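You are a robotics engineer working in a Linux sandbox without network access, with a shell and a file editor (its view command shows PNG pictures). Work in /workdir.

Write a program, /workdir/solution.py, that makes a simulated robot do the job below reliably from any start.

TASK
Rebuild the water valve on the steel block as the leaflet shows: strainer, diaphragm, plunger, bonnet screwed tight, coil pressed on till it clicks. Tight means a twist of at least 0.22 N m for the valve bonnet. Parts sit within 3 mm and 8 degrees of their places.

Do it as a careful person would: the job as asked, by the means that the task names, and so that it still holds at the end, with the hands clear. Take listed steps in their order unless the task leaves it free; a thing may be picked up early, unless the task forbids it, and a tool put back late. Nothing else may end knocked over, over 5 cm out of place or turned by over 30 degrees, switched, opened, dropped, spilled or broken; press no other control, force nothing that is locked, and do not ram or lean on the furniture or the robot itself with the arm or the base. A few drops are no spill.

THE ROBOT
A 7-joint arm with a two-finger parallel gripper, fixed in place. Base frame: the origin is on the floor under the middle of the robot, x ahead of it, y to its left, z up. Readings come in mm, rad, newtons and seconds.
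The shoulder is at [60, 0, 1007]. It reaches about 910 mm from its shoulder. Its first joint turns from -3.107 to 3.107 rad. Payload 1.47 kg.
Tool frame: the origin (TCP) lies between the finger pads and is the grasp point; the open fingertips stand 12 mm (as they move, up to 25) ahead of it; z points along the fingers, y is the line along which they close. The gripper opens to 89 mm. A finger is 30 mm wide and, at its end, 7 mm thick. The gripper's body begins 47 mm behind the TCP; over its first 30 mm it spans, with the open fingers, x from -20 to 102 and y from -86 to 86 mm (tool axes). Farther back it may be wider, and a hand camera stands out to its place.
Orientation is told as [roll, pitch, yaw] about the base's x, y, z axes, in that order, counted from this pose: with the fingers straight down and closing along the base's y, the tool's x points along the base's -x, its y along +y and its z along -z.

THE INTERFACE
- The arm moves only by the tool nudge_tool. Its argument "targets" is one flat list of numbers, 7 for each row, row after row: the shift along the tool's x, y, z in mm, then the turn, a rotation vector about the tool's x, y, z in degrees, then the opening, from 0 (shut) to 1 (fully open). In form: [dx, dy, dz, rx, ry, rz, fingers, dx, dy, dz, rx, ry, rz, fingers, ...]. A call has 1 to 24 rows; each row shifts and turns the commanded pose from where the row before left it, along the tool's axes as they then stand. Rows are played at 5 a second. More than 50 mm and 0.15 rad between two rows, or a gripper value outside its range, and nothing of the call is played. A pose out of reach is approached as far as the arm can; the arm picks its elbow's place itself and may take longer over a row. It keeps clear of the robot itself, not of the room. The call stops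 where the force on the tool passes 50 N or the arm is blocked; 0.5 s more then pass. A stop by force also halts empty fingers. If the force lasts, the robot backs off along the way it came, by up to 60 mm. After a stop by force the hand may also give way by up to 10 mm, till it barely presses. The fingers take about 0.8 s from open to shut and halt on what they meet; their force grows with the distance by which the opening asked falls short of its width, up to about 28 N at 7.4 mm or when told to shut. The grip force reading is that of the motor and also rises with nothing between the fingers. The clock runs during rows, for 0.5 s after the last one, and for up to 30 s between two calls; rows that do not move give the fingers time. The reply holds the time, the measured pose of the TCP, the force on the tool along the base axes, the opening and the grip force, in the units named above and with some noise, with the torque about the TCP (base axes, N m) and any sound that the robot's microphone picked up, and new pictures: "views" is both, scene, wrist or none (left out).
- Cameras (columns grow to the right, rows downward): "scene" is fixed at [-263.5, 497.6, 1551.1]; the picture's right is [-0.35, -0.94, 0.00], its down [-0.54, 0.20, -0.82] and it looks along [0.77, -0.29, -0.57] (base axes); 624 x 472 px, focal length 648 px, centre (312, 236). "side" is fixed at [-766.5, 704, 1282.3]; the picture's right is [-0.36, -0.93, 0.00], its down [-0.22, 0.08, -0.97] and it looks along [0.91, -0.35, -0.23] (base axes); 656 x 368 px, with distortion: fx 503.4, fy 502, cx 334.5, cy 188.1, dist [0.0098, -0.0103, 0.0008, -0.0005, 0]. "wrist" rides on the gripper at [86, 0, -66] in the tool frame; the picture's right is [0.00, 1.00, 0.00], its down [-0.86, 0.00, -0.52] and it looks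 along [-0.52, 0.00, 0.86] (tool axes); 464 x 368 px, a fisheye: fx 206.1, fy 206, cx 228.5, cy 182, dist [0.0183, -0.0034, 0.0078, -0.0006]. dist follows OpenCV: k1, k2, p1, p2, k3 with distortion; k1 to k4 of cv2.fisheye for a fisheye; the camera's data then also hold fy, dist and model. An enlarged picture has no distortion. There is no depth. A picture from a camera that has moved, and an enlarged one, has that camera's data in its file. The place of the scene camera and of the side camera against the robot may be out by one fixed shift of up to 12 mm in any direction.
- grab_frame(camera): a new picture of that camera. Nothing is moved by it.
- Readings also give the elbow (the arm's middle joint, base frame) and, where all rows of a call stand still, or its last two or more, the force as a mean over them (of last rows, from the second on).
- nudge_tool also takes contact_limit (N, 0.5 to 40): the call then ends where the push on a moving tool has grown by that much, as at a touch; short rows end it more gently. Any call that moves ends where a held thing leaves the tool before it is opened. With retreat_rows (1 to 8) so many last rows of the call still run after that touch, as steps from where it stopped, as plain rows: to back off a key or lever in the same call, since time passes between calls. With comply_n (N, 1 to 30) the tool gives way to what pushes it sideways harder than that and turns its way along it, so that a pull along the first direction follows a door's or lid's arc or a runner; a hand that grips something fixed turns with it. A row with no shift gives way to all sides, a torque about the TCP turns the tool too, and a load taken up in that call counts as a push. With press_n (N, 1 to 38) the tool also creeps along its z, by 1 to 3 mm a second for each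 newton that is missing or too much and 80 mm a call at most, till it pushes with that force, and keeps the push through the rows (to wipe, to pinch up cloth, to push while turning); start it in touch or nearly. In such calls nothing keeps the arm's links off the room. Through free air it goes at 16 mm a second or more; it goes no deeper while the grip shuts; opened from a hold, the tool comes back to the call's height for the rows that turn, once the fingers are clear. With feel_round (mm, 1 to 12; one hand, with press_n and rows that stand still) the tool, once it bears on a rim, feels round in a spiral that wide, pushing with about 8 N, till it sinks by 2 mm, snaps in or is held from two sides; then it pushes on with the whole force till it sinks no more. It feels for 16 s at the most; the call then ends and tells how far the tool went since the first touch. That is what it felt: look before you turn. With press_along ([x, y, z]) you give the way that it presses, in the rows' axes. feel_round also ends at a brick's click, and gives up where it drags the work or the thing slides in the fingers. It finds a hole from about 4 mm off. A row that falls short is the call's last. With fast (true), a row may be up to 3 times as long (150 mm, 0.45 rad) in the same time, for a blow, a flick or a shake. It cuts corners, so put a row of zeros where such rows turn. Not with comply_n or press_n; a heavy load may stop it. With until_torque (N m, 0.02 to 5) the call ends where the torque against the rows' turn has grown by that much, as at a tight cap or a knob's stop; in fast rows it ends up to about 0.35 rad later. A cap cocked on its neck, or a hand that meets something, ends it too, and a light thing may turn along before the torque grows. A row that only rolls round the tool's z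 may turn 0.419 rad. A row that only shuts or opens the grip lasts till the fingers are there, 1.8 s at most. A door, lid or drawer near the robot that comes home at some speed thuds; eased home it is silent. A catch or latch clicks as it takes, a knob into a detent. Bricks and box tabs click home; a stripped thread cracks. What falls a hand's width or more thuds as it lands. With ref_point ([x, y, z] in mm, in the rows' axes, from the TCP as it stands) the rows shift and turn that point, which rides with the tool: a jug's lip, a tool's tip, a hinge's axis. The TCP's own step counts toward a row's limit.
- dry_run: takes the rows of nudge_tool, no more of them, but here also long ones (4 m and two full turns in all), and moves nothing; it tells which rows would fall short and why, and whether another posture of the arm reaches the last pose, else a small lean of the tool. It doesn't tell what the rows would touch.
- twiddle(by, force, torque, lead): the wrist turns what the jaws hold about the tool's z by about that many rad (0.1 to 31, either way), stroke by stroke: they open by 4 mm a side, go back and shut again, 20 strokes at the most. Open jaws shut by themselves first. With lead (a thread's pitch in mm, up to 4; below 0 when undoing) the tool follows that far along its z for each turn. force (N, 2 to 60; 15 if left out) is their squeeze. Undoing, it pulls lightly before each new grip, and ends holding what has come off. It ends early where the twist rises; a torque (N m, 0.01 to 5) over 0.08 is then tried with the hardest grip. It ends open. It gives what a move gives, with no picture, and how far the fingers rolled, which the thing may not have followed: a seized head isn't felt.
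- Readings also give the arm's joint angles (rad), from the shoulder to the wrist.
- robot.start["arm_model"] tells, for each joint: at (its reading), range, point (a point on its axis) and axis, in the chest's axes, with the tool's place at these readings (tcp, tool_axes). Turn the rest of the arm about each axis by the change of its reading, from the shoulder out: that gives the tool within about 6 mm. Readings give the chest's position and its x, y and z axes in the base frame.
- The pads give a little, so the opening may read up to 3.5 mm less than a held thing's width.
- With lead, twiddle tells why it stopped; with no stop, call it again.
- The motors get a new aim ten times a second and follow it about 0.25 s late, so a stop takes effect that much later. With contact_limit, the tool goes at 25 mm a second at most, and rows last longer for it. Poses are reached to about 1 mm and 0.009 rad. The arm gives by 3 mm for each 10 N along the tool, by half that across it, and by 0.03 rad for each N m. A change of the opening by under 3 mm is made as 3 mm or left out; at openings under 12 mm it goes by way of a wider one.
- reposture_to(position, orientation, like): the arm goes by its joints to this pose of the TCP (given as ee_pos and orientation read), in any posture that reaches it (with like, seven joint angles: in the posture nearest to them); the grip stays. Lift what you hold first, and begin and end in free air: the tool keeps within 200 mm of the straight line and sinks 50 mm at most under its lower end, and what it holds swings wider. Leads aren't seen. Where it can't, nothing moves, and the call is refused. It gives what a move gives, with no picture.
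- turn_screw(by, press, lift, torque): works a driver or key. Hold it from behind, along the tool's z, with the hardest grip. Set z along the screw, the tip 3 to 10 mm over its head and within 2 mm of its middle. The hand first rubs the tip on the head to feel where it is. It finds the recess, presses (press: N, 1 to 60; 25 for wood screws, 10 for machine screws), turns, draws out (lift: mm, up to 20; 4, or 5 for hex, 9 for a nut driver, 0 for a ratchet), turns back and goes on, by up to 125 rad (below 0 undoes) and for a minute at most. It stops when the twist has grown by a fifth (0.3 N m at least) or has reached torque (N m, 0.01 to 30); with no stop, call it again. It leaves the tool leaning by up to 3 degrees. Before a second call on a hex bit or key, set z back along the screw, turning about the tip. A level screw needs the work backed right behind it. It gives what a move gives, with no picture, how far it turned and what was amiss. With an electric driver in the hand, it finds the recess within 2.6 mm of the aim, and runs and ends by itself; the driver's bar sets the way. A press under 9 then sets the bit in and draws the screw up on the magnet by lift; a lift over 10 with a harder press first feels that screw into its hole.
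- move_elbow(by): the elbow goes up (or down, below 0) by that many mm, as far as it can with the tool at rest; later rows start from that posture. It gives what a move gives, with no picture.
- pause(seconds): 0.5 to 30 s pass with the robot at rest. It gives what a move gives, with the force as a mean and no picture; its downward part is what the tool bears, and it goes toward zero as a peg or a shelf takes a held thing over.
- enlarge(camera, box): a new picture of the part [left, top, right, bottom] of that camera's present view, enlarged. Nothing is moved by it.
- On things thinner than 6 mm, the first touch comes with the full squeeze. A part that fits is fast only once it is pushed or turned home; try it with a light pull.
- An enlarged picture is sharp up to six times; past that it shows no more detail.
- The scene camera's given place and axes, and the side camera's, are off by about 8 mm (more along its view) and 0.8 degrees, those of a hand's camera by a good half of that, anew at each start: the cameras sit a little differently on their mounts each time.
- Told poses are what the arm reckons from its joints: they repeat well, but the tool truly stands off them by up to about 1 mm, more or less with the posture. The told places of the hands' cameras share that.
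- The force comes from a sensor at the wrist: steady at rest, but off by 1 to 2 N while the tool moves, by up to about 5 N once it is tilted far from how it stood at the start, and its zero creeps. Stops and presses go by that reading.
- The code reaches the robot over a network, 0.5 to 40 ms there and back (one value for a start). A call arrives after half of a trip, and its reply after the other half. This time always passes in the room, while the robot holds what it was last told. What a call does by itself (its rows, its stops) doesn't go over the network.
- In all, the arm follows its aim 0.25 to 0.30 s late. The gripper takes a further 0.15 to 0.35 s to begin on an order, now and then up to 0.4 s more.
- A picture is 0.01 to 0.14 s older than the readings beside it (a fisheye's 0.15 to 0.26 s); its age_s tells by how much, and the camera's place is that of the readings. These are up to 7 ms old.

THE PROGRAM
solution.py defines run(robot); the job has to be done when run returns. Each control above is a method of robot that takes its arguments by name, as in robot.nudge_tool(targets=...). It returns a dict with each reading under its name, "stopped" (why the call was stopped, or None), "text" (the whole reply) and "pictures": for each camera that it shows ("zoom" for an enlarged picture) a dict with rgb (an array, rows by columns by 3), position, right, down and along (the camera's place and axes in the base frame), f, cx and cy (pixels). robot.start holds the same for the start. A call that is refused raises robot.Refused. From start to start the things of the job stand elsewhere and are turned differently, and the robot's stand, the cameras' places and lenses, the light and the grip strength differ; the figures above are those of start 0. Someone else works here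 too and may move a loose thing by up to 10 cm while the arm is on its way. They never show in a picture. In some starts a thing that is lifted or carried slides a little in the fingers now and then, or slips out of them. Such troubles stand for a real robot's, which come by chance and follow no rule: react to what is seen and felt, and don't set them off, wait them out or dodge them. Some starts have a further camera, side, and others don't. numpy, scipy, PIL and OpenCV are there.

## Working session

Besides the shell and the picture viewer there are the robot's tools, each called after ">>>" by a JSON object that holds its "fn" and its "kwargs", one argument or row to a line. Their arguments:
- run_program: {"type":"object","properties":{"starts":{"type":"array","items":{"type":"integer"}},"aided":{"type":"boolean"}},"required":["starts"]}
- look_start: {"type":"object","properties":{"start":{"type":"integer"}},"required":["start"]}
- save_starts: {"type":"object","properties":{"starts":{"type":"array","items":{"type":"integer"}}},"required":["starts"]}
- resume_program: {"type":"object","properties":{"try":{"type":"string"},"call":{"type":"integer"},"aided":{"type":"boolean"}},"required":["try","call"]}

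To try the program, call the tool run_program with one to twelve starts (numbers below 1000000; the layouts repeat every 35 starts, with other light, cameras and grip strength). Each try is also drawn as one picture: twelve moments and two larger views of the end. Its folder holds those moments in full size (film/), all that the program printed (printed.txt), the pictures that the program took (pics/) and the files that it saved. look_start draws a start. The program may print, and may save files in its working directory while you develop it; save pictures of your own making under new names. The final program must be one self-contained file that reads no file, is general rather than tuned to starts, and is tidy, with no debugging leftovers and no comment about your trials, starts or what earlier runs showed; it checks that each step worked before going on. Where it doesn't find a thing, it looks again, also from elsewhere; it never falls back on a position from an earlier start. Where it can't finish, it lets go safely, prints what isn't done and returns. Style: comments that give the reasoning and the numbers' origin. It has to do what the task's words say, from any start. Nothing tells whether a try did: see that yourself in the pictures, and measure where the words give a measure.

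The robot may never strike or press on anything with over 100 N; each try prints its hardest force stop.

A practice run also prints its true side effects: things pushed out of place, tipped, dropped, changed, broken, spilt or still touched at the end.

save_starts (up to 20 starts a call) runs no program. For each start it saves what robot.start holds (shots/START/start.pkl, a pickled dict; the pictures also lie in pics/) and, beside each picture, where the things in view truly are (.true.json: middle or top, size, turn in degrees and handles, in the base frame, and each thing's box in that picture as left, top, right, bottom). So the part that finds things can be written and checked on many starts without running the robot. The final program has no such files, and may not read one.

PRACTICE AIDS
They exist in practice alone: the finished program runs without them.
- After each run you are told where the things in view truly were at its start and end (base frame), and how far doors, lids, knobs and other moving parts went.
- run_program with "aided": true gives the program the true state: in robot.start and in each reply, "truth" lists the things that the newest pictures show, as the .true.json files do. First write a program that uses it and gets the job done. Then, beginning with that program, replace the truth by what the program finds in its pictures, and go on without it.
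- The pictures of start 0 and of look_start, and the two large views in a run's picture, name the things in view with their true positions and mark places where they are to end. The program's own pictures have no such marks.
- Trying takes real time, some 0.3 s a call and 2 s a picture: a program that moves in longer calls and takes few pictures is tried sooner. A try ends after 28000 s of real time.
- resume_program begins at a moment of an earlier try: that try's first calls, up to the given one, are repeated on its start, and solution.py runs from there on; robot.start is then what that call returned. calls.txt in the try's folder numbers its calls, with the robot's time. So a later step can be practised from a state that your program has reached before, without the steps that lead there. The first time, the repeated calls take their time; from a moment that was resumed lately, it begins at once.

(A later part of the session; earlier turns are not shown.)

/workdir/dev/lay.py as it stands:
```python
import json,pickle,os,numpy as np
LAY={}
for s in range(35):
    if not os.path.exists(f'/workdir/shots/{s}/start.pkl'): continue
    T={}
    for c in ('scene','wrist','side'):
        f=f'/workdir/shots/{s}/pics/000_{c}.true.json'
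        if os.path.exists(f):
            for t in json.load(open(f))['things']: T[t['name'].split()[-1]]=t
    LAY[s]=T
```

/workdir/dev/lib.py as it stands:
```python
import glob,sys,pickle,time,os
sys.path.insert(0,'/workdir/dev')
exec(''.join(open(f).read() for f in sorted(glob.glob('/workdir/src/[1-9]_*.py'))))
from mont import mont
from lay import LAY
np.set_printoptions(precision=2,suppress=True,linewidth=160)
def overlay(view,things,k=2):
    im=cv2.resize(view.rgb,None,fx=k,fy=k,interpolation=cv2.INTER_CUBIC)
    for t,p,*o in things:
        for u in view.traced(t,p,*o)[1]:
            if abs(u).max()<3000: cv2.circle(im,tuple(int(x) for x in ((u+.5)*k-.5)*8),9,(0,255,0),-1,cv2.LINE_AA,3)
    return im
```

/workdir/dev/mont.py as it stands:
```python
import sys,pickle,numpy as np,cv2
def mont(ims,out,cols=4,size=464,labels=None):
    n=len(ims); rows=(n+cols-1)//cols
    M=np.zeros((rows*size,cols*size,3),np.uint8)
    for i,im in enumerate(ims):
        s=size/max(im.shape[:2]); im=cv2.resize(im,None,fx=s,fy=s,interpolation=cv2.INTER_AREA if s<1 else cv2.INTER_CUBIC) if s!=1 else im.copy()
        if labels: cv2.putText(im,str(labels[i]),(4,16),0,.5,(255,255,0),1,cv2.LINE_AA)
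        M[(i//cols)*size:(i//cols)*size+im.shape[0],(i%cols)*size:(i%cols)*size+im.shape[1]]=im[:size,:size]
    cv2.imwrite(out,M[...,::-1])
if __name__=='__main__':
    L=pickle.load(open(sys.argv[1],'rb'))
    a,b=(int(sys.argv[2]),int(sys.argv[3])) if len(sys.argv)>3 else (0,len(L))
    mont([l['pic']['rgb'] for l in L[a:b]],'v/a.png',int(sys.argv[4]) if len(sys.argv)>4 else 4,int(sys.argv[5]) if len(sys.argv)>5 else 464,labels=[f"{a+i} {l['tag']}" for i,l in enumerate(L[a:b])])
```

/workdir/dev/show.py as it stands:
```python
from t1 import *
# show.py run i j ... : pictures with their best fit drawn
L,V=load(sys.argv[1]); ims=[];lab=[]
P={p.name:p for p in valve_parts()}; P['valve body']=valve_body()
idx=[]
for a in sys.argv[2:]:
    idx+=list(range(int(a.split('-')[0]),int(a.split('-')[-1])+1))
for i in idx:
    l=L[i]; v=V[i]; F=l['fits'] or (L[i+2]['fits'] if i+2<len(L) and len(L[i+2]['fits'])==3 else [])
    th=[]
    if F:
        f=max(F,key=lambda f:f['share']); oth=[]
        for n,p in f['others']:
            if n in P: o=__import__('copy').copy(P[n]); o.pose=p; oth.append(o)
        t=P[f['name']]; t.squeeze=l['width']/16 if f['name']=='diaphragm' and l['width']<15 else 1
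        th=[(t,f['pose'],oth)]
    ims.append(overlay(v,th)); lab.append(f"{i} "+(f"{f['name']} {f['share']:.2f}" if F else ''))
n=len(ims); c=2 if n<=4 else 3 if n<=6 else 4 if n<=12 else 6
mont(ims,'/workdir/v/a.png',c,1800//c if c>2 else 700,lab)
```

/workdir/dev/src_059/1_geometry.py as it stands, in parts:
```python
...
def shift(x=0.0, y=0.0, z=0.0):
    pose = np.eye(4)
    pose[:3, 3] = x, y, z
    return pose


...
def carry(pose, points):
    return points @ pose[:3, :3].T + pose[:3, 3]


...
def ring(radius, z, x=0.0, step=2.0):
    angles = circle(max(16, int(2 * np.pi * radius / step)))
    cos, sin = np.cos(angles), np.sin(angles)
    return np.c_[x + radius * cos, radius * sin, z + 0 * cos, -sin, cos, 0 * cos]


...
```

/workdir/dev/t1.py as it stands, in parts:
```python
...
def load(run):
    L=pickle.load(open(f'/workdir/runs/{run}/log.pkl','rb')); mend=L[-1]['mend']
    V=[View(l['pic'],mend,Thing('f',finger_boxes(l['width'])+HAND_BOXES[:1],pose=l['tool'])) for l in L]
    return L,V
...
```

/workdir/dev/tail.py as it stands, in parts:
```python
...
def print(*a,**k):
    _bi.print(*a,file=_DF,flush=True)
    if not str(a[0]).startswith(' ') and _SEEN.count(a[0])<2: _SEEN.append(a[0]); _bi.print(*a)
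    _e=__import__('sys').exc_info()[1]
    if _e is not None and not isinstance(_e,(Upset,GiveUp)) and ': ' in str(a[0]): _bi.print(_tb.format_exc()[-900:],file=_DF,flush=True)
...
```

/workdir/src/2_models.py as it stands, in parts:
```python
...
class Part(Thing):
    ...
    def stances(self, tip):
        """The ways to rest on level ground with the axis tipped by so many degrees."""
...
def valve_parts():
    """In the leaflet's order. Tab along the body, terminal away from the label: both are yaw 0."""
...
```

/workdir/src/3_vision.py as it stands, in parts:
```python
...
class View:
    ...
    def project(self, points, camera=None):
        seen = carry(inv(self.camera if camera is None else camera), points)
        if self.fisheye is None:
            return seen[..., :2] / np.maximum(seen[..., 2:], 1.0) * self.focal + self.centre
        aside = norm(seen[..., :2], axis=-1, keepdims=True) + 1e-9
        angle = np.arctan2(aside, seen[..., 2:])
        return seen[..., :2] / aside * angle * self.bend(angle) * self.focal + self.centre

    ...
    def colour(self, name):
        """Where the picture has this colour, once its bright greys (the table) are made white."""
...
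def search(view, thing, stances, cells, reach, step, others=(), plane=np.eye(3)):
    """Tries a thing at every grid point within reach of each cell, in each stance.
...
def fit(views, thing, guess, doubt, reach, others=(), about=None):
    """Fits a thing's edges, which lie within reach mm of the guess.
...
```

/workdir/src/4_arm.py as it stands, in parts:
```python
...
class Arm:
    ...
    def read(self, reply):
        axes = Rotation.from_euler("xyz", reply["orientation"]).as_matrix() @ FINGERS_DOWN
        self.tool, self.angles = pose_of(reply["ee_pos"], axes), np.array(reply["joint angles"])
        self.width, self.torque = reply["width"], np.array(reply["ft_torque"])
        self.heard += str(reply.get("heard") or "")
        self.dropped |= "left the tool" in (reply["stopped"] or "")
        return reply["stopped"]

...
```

```bash
cd /workdir/dev; sed -i "s/P\['valve body'\]=valve_body()/P['valve body']=valve_body(); P['board']=parts_board()/" show.py; python3 show.py 066_start241 13 180 185 190 191 209 2>&1 | tail -5; cat t1.py
```

```text
exec(open('/workdir/dev/lib.py').read())
def load(run):
    L=pickle.load(open(f'/workdir/runs/{run}/log.pkl','rb')); mend=L[-1]['mend']
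    V=[View(l['pic'],mend,Thing('f',finger_boxes(l['width'])+HAND_BOXES[:1],pose=l['tool'])) for l in L]
    return L,V
if __name__=='__main__':
  ims=[]
  for run in sys.argv[1:]:
    L,V=load(run)
    for a,b in ((0,1),(2,3)):
        P=stereo_points(V[a],V[b]); im=cv2.resize(V[a].rgb,None,fx=2,fy=2)
        for p,u in zip(P,V[a].project(P)):
            cv2.circle(im,tuple(int(x) for x in u*2),2,(255,0,0) if p[2]>770 else (0,255,0) if p[2]>730 else (0,0,255),-1)
        ims.append(im)
  mont(ims,'/workdir/v/a.png',2,800)
```

View /workdir/v/a.png

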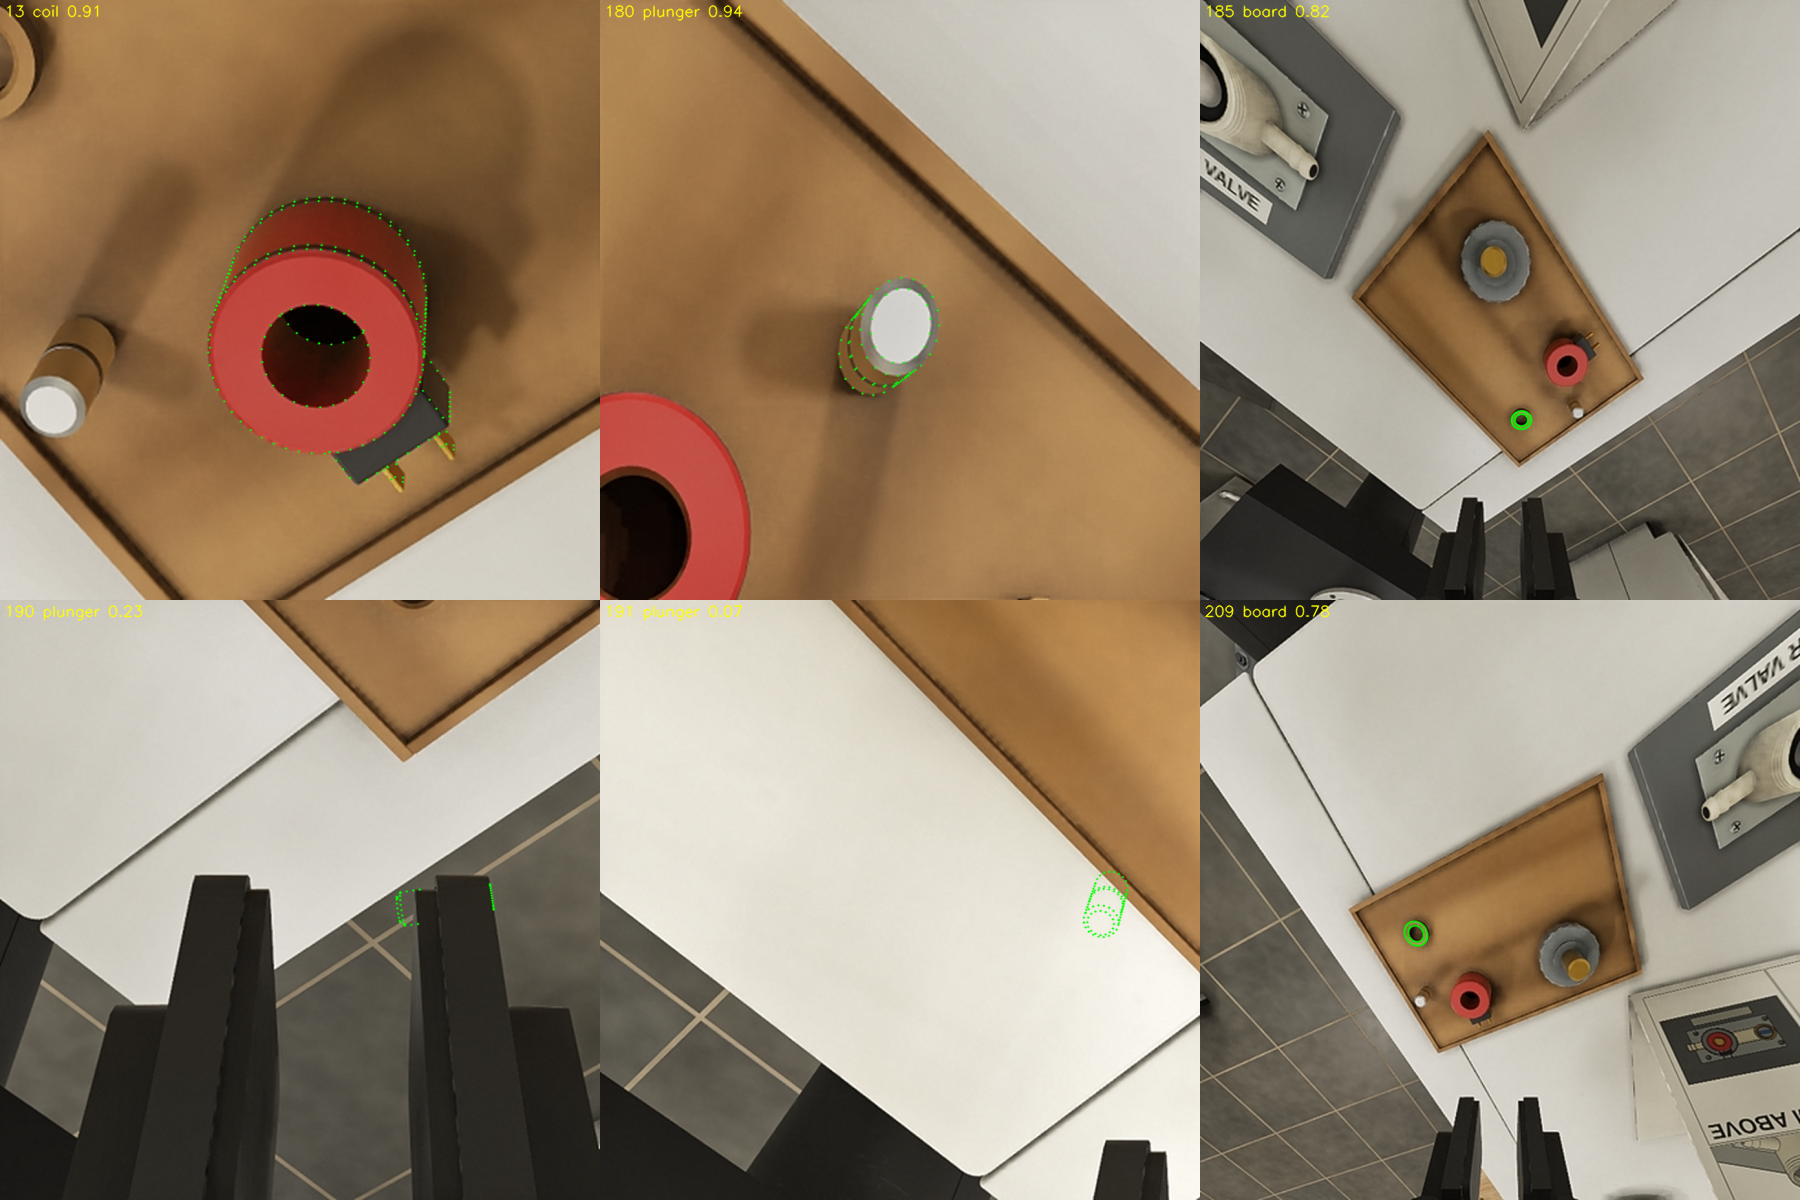

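```bash
cd /workdir/dev; cat lib.py; cat > t90.py <<'E'
from t1 import *
L,V=load('066_start241')
P={p.name:p for p in valve_parts()}; pl=P['plunger']
for i in (12,22,28,185,209,232):
    v=V[i]; t=L[i]['truth']['plunger']['centre']
    pose=shift(t[0],t[1]-.8,t[2]-14.5)
    wood=v.colour('wood')
    sk=carry(pose,pl.skin)
    print(i,t,'wood share',v.read(wood,v.project(sk)).mean(), 'top',v.read(wood,v.project(carry(pose,ring(2.5,28)[:,:3]))).mean())
    cells=[np.r_[pose[:2,3]+(5,-7),pose[2,3]]]
    for s,p in search(v,pl,pl.stances(0),cells,17.5,2.5)[:3]:
        print('   ',round(s,2),p[:3,3]-pose[:3,3],fit([v],pl,p,[3,3,.3,.015,.015,.1],2.5)[1])
E
python3 t90.py
```

```text
import glob,sys,pickle,time,os
sys.path.insert(0,'/workdir/dev')
exec(''.join(open(f).read() for f in sorted(glob.glob('/workdir/src/[1-9]_*.py'))))
from mont import mont
from lay import LAY
np.set_printoptions(precision=2,suppress=True,linewidth=160)
def overlay(view,things,k=2):
    im=cv2.resize(view.rgb,None,fx=k,fy=k,interpolation=cv2.INTER_CUBIC)
    for t,p,*o in things:
        for u in view.traced(t,p,*o)[1]:
            if abs(u).max()<3000: cv2.circle(im,tuple(int(x) for x in ((u+.5)*k-.5)*8),9,(0,255,0),-1,cv2.LINE_AA,3)
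    return im
12 [509.0, 72.0, 772.0] wood share 0.6801470588235294 top 0.0
    0.47 [-3.75  9.25  0.  ] 0.320729974195672
22 [509.0, 72.0, 772.0] wood share 0.6470588235294118 top 0.0
    0.5 [1.25 1.75 0.  ] 0.4774330010421321
28 [509.0, 72.0, 772.0] wood share 0.47794117647058826 top 0.0
    0.52 [-1.25 -0.75  0.  ] 0.22312998359078526
185 [510.0, 72.0, 772.0] wood share 0.7095588235294118 top 0.0
    0.52 [-1.25 -0.75  0.  ] 0.5529446307790796
209 [510.0, 72.0, 772.0] wood share 0.6801470588235294 top 0.0
    0.48 [-3.75  9.25  0.  ] 0.2640556142617678
232 [510.0, 72.0, 772.0] wood share 0.6507352941176471 top 0.0
    0.51 [-3.75  9.25  0.  ] 0.3362608986534676
```

```bash
cd /workdir/dev; python3 show.py 066_start241 16 23 25 27 33 34 106 110 112 2>&1 | tail -5
```

```text
(no output)
```

View /workdir/v/a.png

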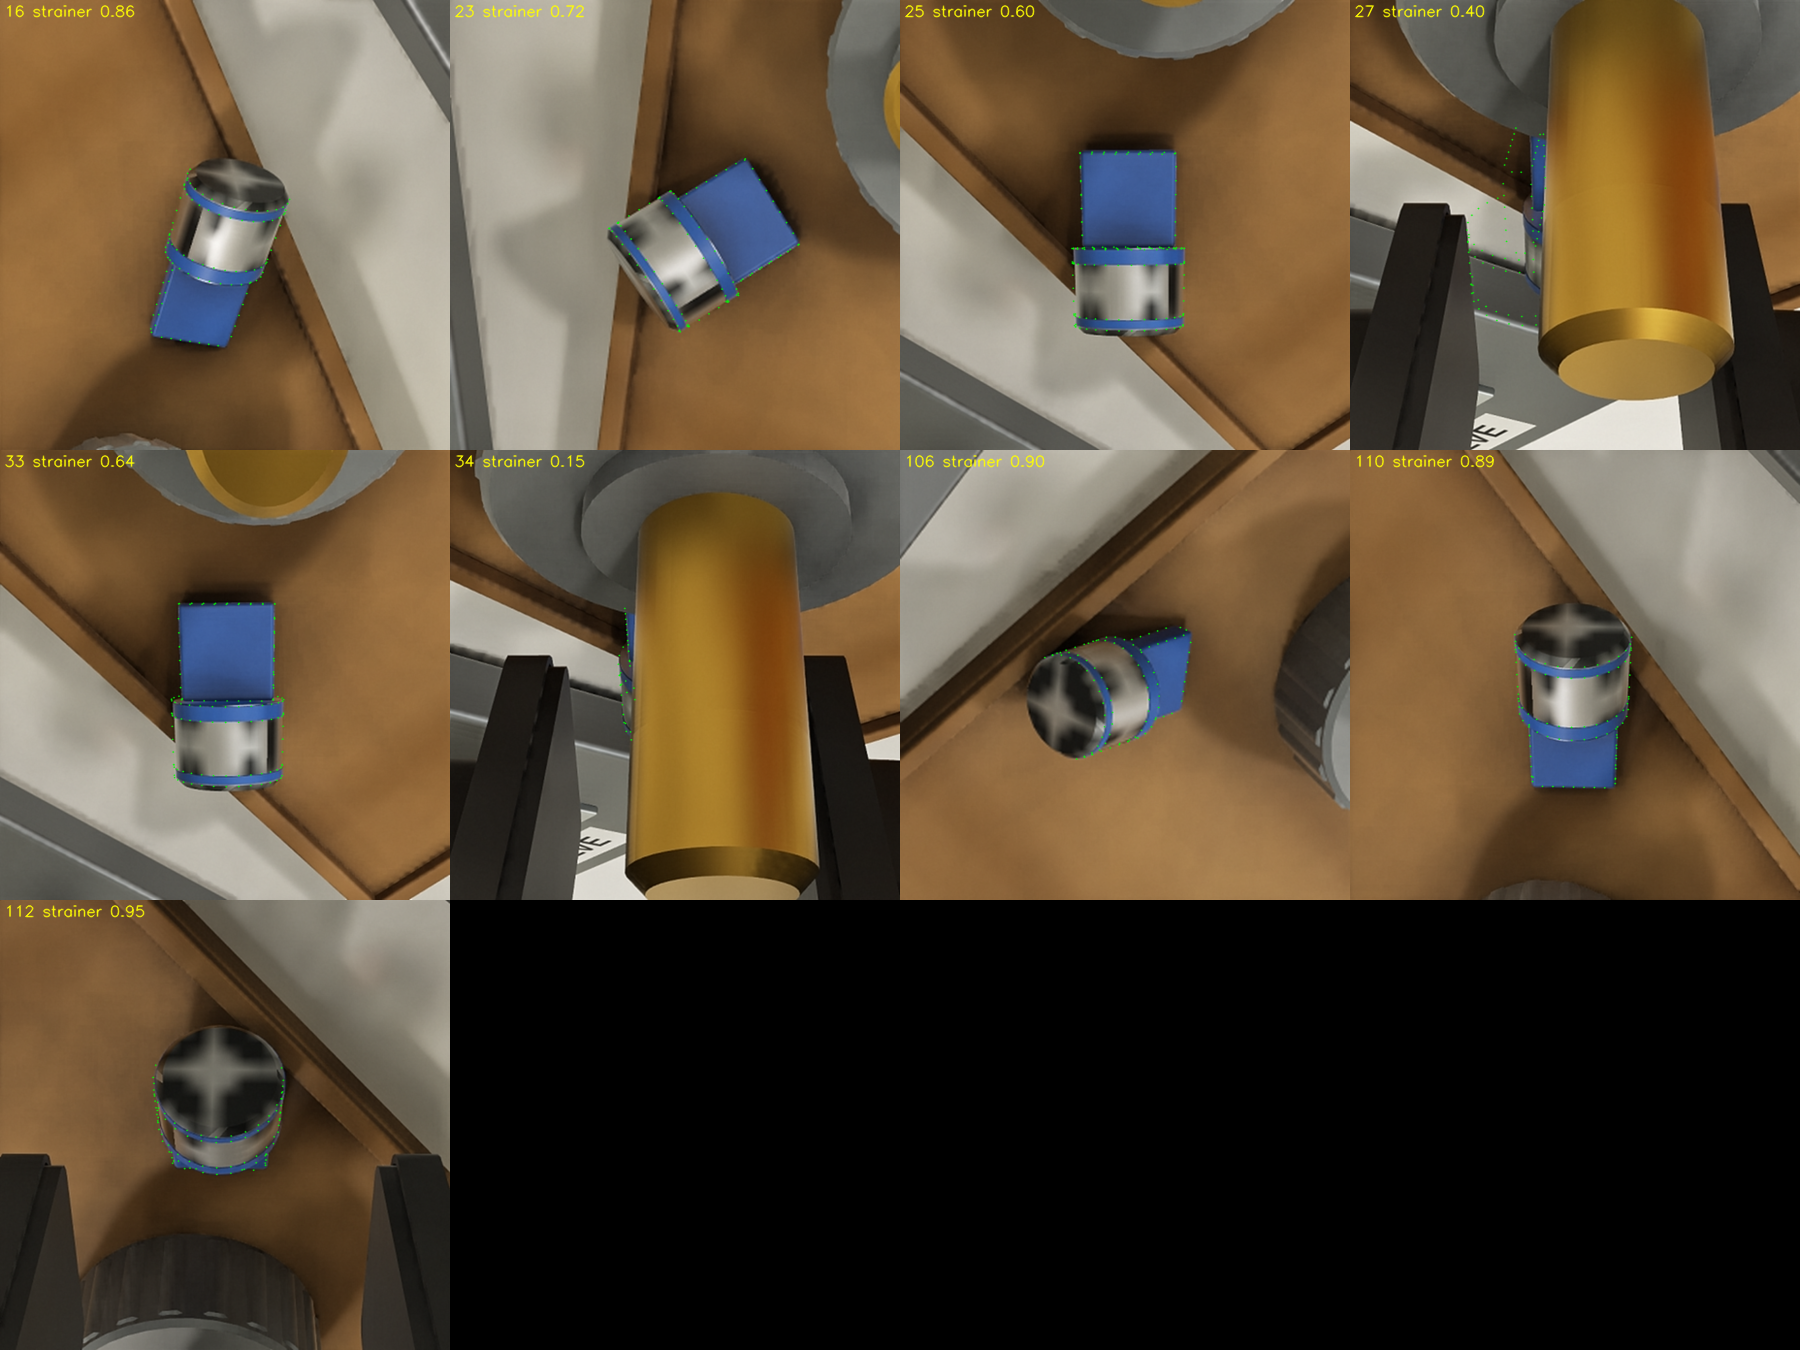

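```bash
cd /workdir; grep -n "coil" runs/067_start213/dbg.txt | cut -c1-230 | grep -v "measure coil 0.[0-4]" | sed -n 1,90p; cat runs/067_start213/printed.txt
```

```text
6:  [234s pic 13 cpu 0.4] measure coil 0.79 err [1.02 0.3  1.03] y-27.0/-27.0 t0.2/0
7:  [234s pic 13 cpu 0.8] hunt coil err [1.02 0.3  1.03] y-27.0/-27.0 t0.2/0
164:  [720s pic 126 cpu 0.1] survey coil 
166:  [726s pic 127 cpu 0.6] measure coil 0.80 err [0.89 0.57 0.7 ] y-27.0/-27.0 t0.1/0
167:  [736s pic 129 cpu 0.7] measure coil 0.85 err [1.15 0.76 0.6 ] y-27.3/-27.0 t0.0/0
168:    stance coil 0.87 rise -0.3 lean 0.1 err [0.97 0.45 0.32] y-27.3/-27.0 t0.1/0
169:  [743s pic 129 cpu 1.5] take coil w31.2 tilt 9 q7 -0.69
170:  [743s pic 129 cpu 1.8] fetch coil 
173:fit the coil: the move was stopped (stopped in row 5: the held thing left the tool; the commanded pose is now the measured one)
176:  [752s pic 133 cpu 0.9] measure coil 0.61 err [-2.12 -3.31 -1.17] y-137.0/43.0 t90.2/90
177:  [752s pic 134 cpu 1.0] measure coil 0.71 err [1.81 0.03 0.25] y45.9/43.0 t91.1/90
178:  [752s pic 134 cpu 4.8] hunt coil err [1.81 0.03 0.25] y45.9/43.0 t91.1/90
179:  [752s pic 134 cpu 4.9] survey coil 
180:  [761s pic 135 cpu 0.9] measure coil 0.84 err [0.84 0.82 1.05] y41.6/43.0 t89.6/90
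181:  [770s pic 137 cpu 1.0] measure coil 0.81 err [1.03 0.54 0.5 ] y42.0/43.0 t89.7/90
182:    stance coil 0.92 rise -0.0 lean 0.1 err [1.15 0.45 0.46] y41.8/43.0 t89.6/90
183:  [778s pic 137 cpu 2.2] take coil w39.3 tilt 30 q7 -0.84
184:fit the coil: the coil is not as it was in the fingers
186:fit the coil: the move was stopped (stopped in row 5: the held thing left the tool; the commanded pose is now the measured one)
191:  [793s pic 143 cpu 5.9] hunt coil None TRUE [470.0, 183.0, 776.0] y-87.0 t50
192:  [793s pic 147 cpu 15.6] hunt coil None TRUE [470.0, 183.0, 776.0] y-87.0 t50
196:  [818s pic 151 cpu 6.2] hunt coil None TRUE [470.0, 183.0, 776.0] y-87.0 t50
200:  [818s pic 157 cpu 14.1] hunt coil err [ 1.74 -0.38  0.99] y-87.2/-87.0 t50.0/50
201:  [818s pic 157 cpu 42.0] survey coil 
202:  [842s pic 158 cpu 1.0] measure coil 0.92 err [ 0.62 -0.54  1.46] y-87.2/-87.0 t50.0/50
203:  [852s pic 160 cpu 1.0] measure coil 0.90 err [ 1.46 -0.56  1.36] y-87.4/-87.0 t49.3/50
204:    stance coil 0.93 rise -0.8 lean 0.3 err [ 0.56 -0.59  0.52] y-87.3/-87.0 t49.6/50
205:  [860s pic 160 cpu 2.1] take coil w31.6 tilt 0 q7 0.47
208:fit the coil: the move was stopped (stopped in row 4: the held thing left the tool; the commanded pose is now the measured one)
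216:  [870s pic 168 cpu 7.3] hunt coil None TRUE [468.0, 190.0, 777.0] y-64.0 t45
221:  [870s pic 174 cpu 13.3] hunt coil err [ 1.62 -0.25  0.69] y-63.8/-64.0 t44.6/45
222:  [870s pic 174 cpu 20.6] survey coil 
223:  [897s pic 175 cpu 1.0] measure coil 0.92 err [ 1.4  -0.34  0.34] y-63.8/-64.0 t44.6/45
224:  [907s pic 177 cpu 0.9] measure coil 0.85 err [ 1.95 -0.16  0.76] y-63.8/-64.0 t44.8/45
225:    stance coil 0.95 rise -0.5 lean 0.1 err [ 1.38 -0.37  0.23] y-63.8/-64.0 t44.6/45
226:  [915s pic 177 cpu 2.1] take coil w31.6 tilt 10 q7 0.13
229:fit the coil: the move was stopped (stopped in row 5: the held thing left the tool; the commanded pose is now the measured one)
232:  [927s pic 179 cpu 0.0] hunt coil None TRUE [180.0, 330.0, 14.0] y-33.0 t180
233:  [927s pic 179 cpu 0.0] hunt coil None TRUE [180.0, 330.0, 14.0] y-33.0 t180
234:  [931s pic 180 cpu 0.0] hunt coil None TRUE [180.0, 330.0, 14.0] y-33.0 t180
235:  [931s pic 180 cpu 0.0] hunt coil None TRUE [180.0, 330.0, 14.0] y-33.0 t180
236:  [932s pic 181 cpu 0.0] hunt coil None TRUE [180.0, 330.0, 14.0] y-33.0 t180
237:  [932s pic 181 cpu 0.0] hunt coil None TRUE [180.0, 330.0, 14.0] y-33.0 t180
241:  [937s pic 185 cpu 3.3] hunt coil None TRUE [180.0, 330.0, 14.0] y-33.0 t180
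245:  [937s pic 192 cpu 23.2] hunt coil None TRUE [180.0, 330.0, 14.0] y-33.0 t180
246:  [966s pic 193 cpu 0.7] hunt coil None TRUE [180.0, 330.0, 14.0] y-33.0 t180
247:  [966s pic 196 cpu 14.5] hunt coil None TRUE [180.0, 330.0, 14.0] y-33.0 t180
253:  [986s pic 202 cpu 5.8] hunt coil None TRUE [180.0, 330.0, 14.0] y-33.0 t180
257:  [986s pic 209 cpu 24.8] hunt coil None TRUE [180.0, 330.0, 14.0] y-33.0 t180
258:  [1019s pic 210 cpu 0.0] hunt coil None TRUE [180.0, 330.0, 14.0] y-33.0 t180
259:  [1019s pic 212 cpu 13.0] hunt coil None TRUE [180.0, 330.0, 14.0] y-33.0 t180
260:  [1036s pic 213 cpu 0.0] hunt coil None TRUE [180.0, 330.0, 14.0] y-33.0 t180
261:  [1036s pic 213 cpu 0.0] hunt coil None TRUE [180.0, 330.0, 14.0] y-33.0 t180
262:  [1039s pic 214 cpu 1.2] hunt coil None TRUE [180.0, 330.0, 14.0] y-33.0 t180
263:  [1039s pic 215 cpu 1.3] hunt coil None TRUE [180.0, 330.0, 14.0] y-33.0 t180
264:  [1045s pic 216 cpu 0.0] hunt coil None TRUE [180.0, 330.0, 14.0] y-33.0 t180
265:  [1045s pic 216 cpu 0.0] hunt coil None TRUE [180.0, 330.0, 14.0] y-33.0 t180
268:  [1051s pic 219 cpu 5.7] hunt coil None TRUE [180.0, 330.0, 14.0] y-33.0 t180
271:  [1051s pic 228 cpu 32.2] hunt coil None TRUE [180.0, 330.0, 14.0] y-33.0 t180
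272:fit the coil: the coil is nowhere to be seen
274:  [1096s pic 229 cpu 0.0] hunt coil None TRUE [180.0, 330.0, 14.0] y-33.0 t180
275:  [1096s pic 230 cpu 5.7] hunt coil None TRUE [180.0, 330.0, 14.0] y-33.0 t180
276:  [1105s pic 231 cpu 0.0] hunt coil None TRUE [180.0, 330.0, 14.0] y-33.0 t180
277:  [1105s pic 231 cpu 0.0] hunt coil None TRUE [180.0, 330.0, 14.0] y-33.0 t180
278:  [1106s pic 232 cpu 0.0] hunt coil None TRUE [180.0, 330.0, 14.0] y-33.0 t180
279:  [1106s pic 232 cpu 0.0] hunt coil None TRUE [180.0, 330.0, 14.0] y-33.0 t180
283:  [1109s pic 236 cpu 3.2] hunt coil None TRUE [180.0, 330.0, 14.0] y-33.0 t180
287:  [1109s pic 243 cpu 22.1] hunt coil None TRUE [180.0, 330.0, 14.0] y-33.0 t180
288:  [1136s pic 244 cpu 0.7] hunt coil None TRUE [180.0, 330.0, 14.0] y-33.0 t180
289:  [1136s pic 247 cpu 13.2] hunt coil None TRUE [180.0, 330.0, 14.0] y-33.0 t180
292:  [1155s pic 250 cpu 2.6] hunt coil None TRUE [180.0, 330.0, 14.0] y-33.0 t180
294:  [1155s pic 255 cpu 21.6] hunt coil None TRUE [180.0, 330.0, 14.0] y-33.0 t180
295:  [1181s pic 256 cpu 0.0] hunt coil None TRUE [180.0, 330.0, 14.0] y-33.0 t180
296:  [1181s pic 257 cpu 6.2] hunt coil None TRUE [180.0, 330.0, 14.0] y-33.0 t180
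297:  [1192s pic 258 cpu 1.2] hunt coil None TRUE [180.0, 330.0, 14.0] y-33.0 t180
299:  [1192s pic 261 cpu 9.0] hunt coil None TRUE [180.0, 330.0, 14.0] y-33.0 t180
300:  [1205s pic 262 cpu 0.8] hunt coil None TRUE [180.0, 330.0, 14.0] y-33.0 t180
301:  [1205s pic 263 cpu 0.8] hunt coil None TRUE [180.0, 330.0, 14.0] y-33.0 t180
302:  [1212s pic 264 cpu 0.0] hunt coil None TRUE [180.0, 330.0, 14.0] y-33.0 t180
303:  [1212s pic 264 cpu 0.0] hunt coil None TRUE [180.0, 330.0, 14.0] y-33.0 t180
306:  [1218s pic 267 cpu 5.5] hunt coil None TRUE [180.0, 330.0, 14.0] y-33.0 t180
308:  [1218s pic 274 cpu 26.0] hunt coil None TRUE [180.0, 330.0, 14.0] y-33.0 t180
309:fit the coil: the coil is nowhere to be seen
311:  [1257s pic 275 cpu 0.0] hunt coil None TRUE [180.0, 330.0, 14.0] y-33.0 t180
312:  [1257s pic 277 cpu 13.6] hunt coil None TRUE [180.0, 330.0, 14.0] y-33.0 t180
313:  [1274s pic 278 cpu 0.0] hunt coil None TRUE [180.0, 330.0, 14.0] y-33.0 t180
314:  [1274s pic 278 cpu 0.0] hunt coil None TRUE [180.0, 330.0, 14.0] y-33.0 t180
315:  [1275s pic 279 cpu 0.0] hunt coil None TRUE [180.0, 330.0, 14.0] y-33.0 t180
316:  [1275s pic 279 cpu 0.0] hunt coil None TRUE [180.0, 330.0, 14.0] y-33.0 t180
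320:  [1278s pic 283 cpu 3.5] hunt coil None TRUE [180.0, 330.0, 14.0] y-33.0 t180
MOVED [349] bonnet [511.0, 193.0, 781.0] -> [532.0, 237.0, 781.0] t90 tcp [491.7, 269.6, 814.6]
fit the coil: the move was stopped (stopped in row 5: the held thing left the tool; the commanded pose is now the measured one)
fit the coil: the coil is not as it was in the fingers
fit the coil: the move was stopped (stopped in row 5: the held thing left the tool; the commanded pose is now the measured one)
fit the coil: the move was stopped (stopped in row 4: the held thing left the tool; the commanded pose is now the measured one)
fit the coil: the coil is nowhere to be seen
fit the coil: the coil is nowhere to be seen
Stopped: 10 attempts to fit the coil failed. Not done: fit the coil, press the coil home, check the result, take the hand away.
real 2206.329750061035 robot 1655.5
```

```bash
cd /workdir; sed -n '164,232p' runs/067_start213/dbg.txt | cut -c1-230 | grep -v "measure coil 0.[0-4]"; grep -n "" runs/067_start213/calls.txt | awk -F'[ :]' '1' | sed -n '1,3p'; grep -nE " (7[34][0-9]|77[89]|78[0-9]|86[0-9]|91[5-9]|92[0-7])\.[0-9]" runs/067_start213/calls.txt | cut -c1-260 | head -70
```

```text
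  [720s pic 126 cpu 0.1] survey coil 
      move: gap [-1.88  0.75 -0.01] [-0.38 -0.17 -0.57] q [-0.06 -0.12  0.48  2.4  -0.11  0.93 -0.98] dq [ 0.01 -0.   -0.01  0.   -0.01 -0.   -0.01]
  [726s pic 127 cpu 0.6] measure coil 0.80 err [0.89 0.57 0.7 ] y-27.0/-27.0 t0.1/0
  [736s pic 129 cpu 0.7] measure coil 0.85 err [1.15 0.76 0.6 ] y-27.3/-27.0 t0.0/0
    stance coil 0.87 rise -0.3 lean 0.1 err [0.97 0.45 0.32] y-27.3/-27.0 t0.1/0
  [743s pic 129 cpu 1.5] take coil w31.2 tilt 9 q7 -0.69
  [743s pic 129 cpu 1.8] fetch coil 
  [743s pic 130 cpu 0.2] see_in_hand [0.76, 0.76, 0.76] w31.2 in_hand [ 2.    0.74 35.06] sl-8.7 seat [176.12 216.49 -41.7 ] err [0.75 0.14 0.24] y-27.2/-27.0 t0.2/0 TH[ 2.48  0.92 21.06]
      [744] nudge_tool stopped: stopped in row 5: the held thing left the tool; the commanded pose is  F=[0.3, -0.4, -0.5] T=[0.05, 0.06, -0.03]
fit the coil: the move was stopped (stopped in row 5: the held thing left the tool; the commanded pose is now the measured one)
  [750s pic 130 cpu 0.0] recover 
  [752s pic 133 cpu 0.9] measure coil 0.61 err [-2.12 -3.31 -1.17] y-137.0/43.0 t90.2/90
  [752s pic 134 cpu 1.0] measure coil 0.71 err [1.81 0.03 0.25] y45.9/43.0 t91.1/90
  [752s pic 134 cpu 4.8] hunt coil err [1.81 0.03 0.25] y45.9/43.0 t91.1/90
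  [752s pic 134 cpu 4.9] survey coil 
  [761s pic 135 cpu 0.9] measure coil 0.84 err [0.84 0.82 1.05] y41.6/43.0 t89.6/90
  [770s pic 137 cpu 1.0] measure coil 0.81 err [1.03 0.54 0.5 ] y42.0/43.0 t89.7/90
    stance coil 0.92 rise -0.0 lean 0.1 err [1.15 0.45 0.46] y41.8/43.0 t89.6/90
  [778s pic 137 cpu 2.2] take coil w39.3 tilt 30 q7 -0.84
fit the coil: the coil is not as it was in the fingers
      [785] nudge_tool stopped: stopped in row 5: the held thing left the tool; the commanded pose is  F=[0.4, -0.6, -0.4] T=[0.07, 0.08, -0.04]
fit the coil: the move was stopped (stopped in row 5: the held thing left the tool; the commanded pose is now the measured one)
  [791s pic 139 cpu 0.0] recover 
  [793s pic 143 cpu 5.9] hunt coil None TRUE [470.0, 183.0, 776.0] y-87.0 t50
  [793s pic 147 cpu 15.6] hunt coil None TRUE [470.0, 183.0, 776.0] y-87.0 t50
  [818s pic 151 cpu 6.2] hunt coil None TRUE [470.0, 183.0, 776.0] y-87.0 t50
  [818s pic 157 cpu 14.1] hunt coil err [ 1.74 -0.38  0.99] y-87.2/-87.0 t50.0/50
  [818s pic 157 cpu 42.0] survey coil 
  [842s pic 158 cpu 1.0] measure coil 0.92 err [ 0.62 -0.54  1.46] y-87.2/-87.0 t50.0/50
  [852s pic 160 cpu 1.0] measure coil 0.90 err [ 1.46 -0.56  1.36] y-87.4/-87.0 t49.3/50
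    stance coil 0.93 rise -0.8 lean 0.3 err [ 0.56 -0.59  0.52] y-87.3/-87.0 t49.6/50
  [860s pic 160 cpu 2.1] take coil w31.6 tilt 0 q7 0.47
  [860s pic 161 cpu 0.3] see_in_hand [0.8, 0.74, 0.75] w31.6 in_hand [-20.92   0.11  23.11] sl49.4 seat [151.49 201.91 -29.29] err [ 0.92 -0.12  0.44] y-86.8/-87.0 t49.6/50 TH[-9.25 -0.19 16.73]
      [862] nudge_tool stopped: stopped in row 4: the held thing left the tool; the commanded pose is  F=[0.3, -0.8, -1.3] T=[0.11, 0.07, -0.02]
fit the coil: the move was stopped (stopped in row 4: the held thing left the tool; the commanded pose is now the measured one)
  [868s pic 161 cpu 0.0] recover 
  [870s pic 168 cpu 7.3] hunt coil None TRUE [468.0, 190.0, 777.0] y-64.0 t45
  [870s pic 174 cpu 13.3] hunt coil err [ 1.62 -0.25  0.69] y-63.8/-64.0 t44.6/45
  [870s pic 174 cpu 20.6] survey coil 
  [897s pic 175 cpu 1.0] measure coil 0.92 err [ 1.4  -0.34  0.34] y-63.8/-64.0 t44.6/45
  [907s pic 177 cpu 0.9] measure coil 0.85 err [ 1.95 -0.16  0.76] y-63.8/-64.0 t44.8/45
    stance coil 0.95 rise -0.5 lean 0.1 err [ 1.38 -0.37  0.23] y-63.8/-64.0 t44.6/45
  [915s pic 177 cpu 2.1] take coil w31.6 tilt 10 q7 0.13
  [915s pic 178 cpu 0.3] see_in_hand [0.79, 0.81, 0.81] w31.6 in_hand [-20.28   0.14  26.07] sl34.9 seat [153.58 198.87 -31.33] err [ 1.74 -0.05  0.43] y-63.8/-64.0 t44.8/45 TH[-11.28  -0.79  17.  ]
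      [920] nudge_tool stopped: stopped in row 5: the held thing left the tool; the commanded pose is  F=[0.1, -0.6, -0.8] T=[0.1, 0.06, -0.01]
fit the coil: the move was stopped (stopped in row 5: the held thing left the tool; the commanded pose is now the measured one)
      [921] HEARD thud, thud
  [926s pic 178 cpu 0.0] recover 
  [927s pic 179 cpu 0.0] hunt coil None TRUE [180.0, 330.0, 14.0] y-33.0 t180
1:1 0.8 s nudge_tool
2:2 2.2 s nudge_tool
3:3 4.8 s nudge_tool
499:499 730.4 s nudge_tool
500:500 731.6 s nudge_tool
501:501 734.5 s nudge_tool
502:502 735.6 s nudge_tool
503:503 735.7 s enlarge
504:504 739.3 s nudge_tool
505:505 741.2 s nudge_tool
506:506 742.7 s nudge_tool
507:507 742.8 s enlarge
508:508 744.5 s nudge_tool
509:509 746.2 s nudge_tool
510:510 747.4 s nudge_tool
530:530 779.5 s nudge_tool
531:531 780.7 s nudge_tool
532:532 780.7 s enlarge
533:533 783.9 s nudge_tool
534:534 785.4 s nudge_tool
535:535 787.1 s nudge_tool
536:536 788.3 s nudge_tool
571:571 862.4 s nudge_tool
572:572 864.1 s nudge_tool
573:573 865.3 s nudge_tool
574:574 868.2 s nudge_tool
575:575 869.6 s nudge_tool
576:576 869.6 s enlarge
603:603 918.1 s nudge_tool
604:604 919.5 s nudge_tool
605:605 921.2 s nudge_tool
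606:606 922.5 s nudge_tool
607:607 925.5 s nudge_tool
608:608 927.1 s nudge_tool
609:609 927.1 s enlarge
```

```bash
cd /workdir/dev; python3 show.py 067_start213 128 129 131 136 137 138 159 160 176 177 178 179 2>&1 | tail -5
```

```text
(no output)
```

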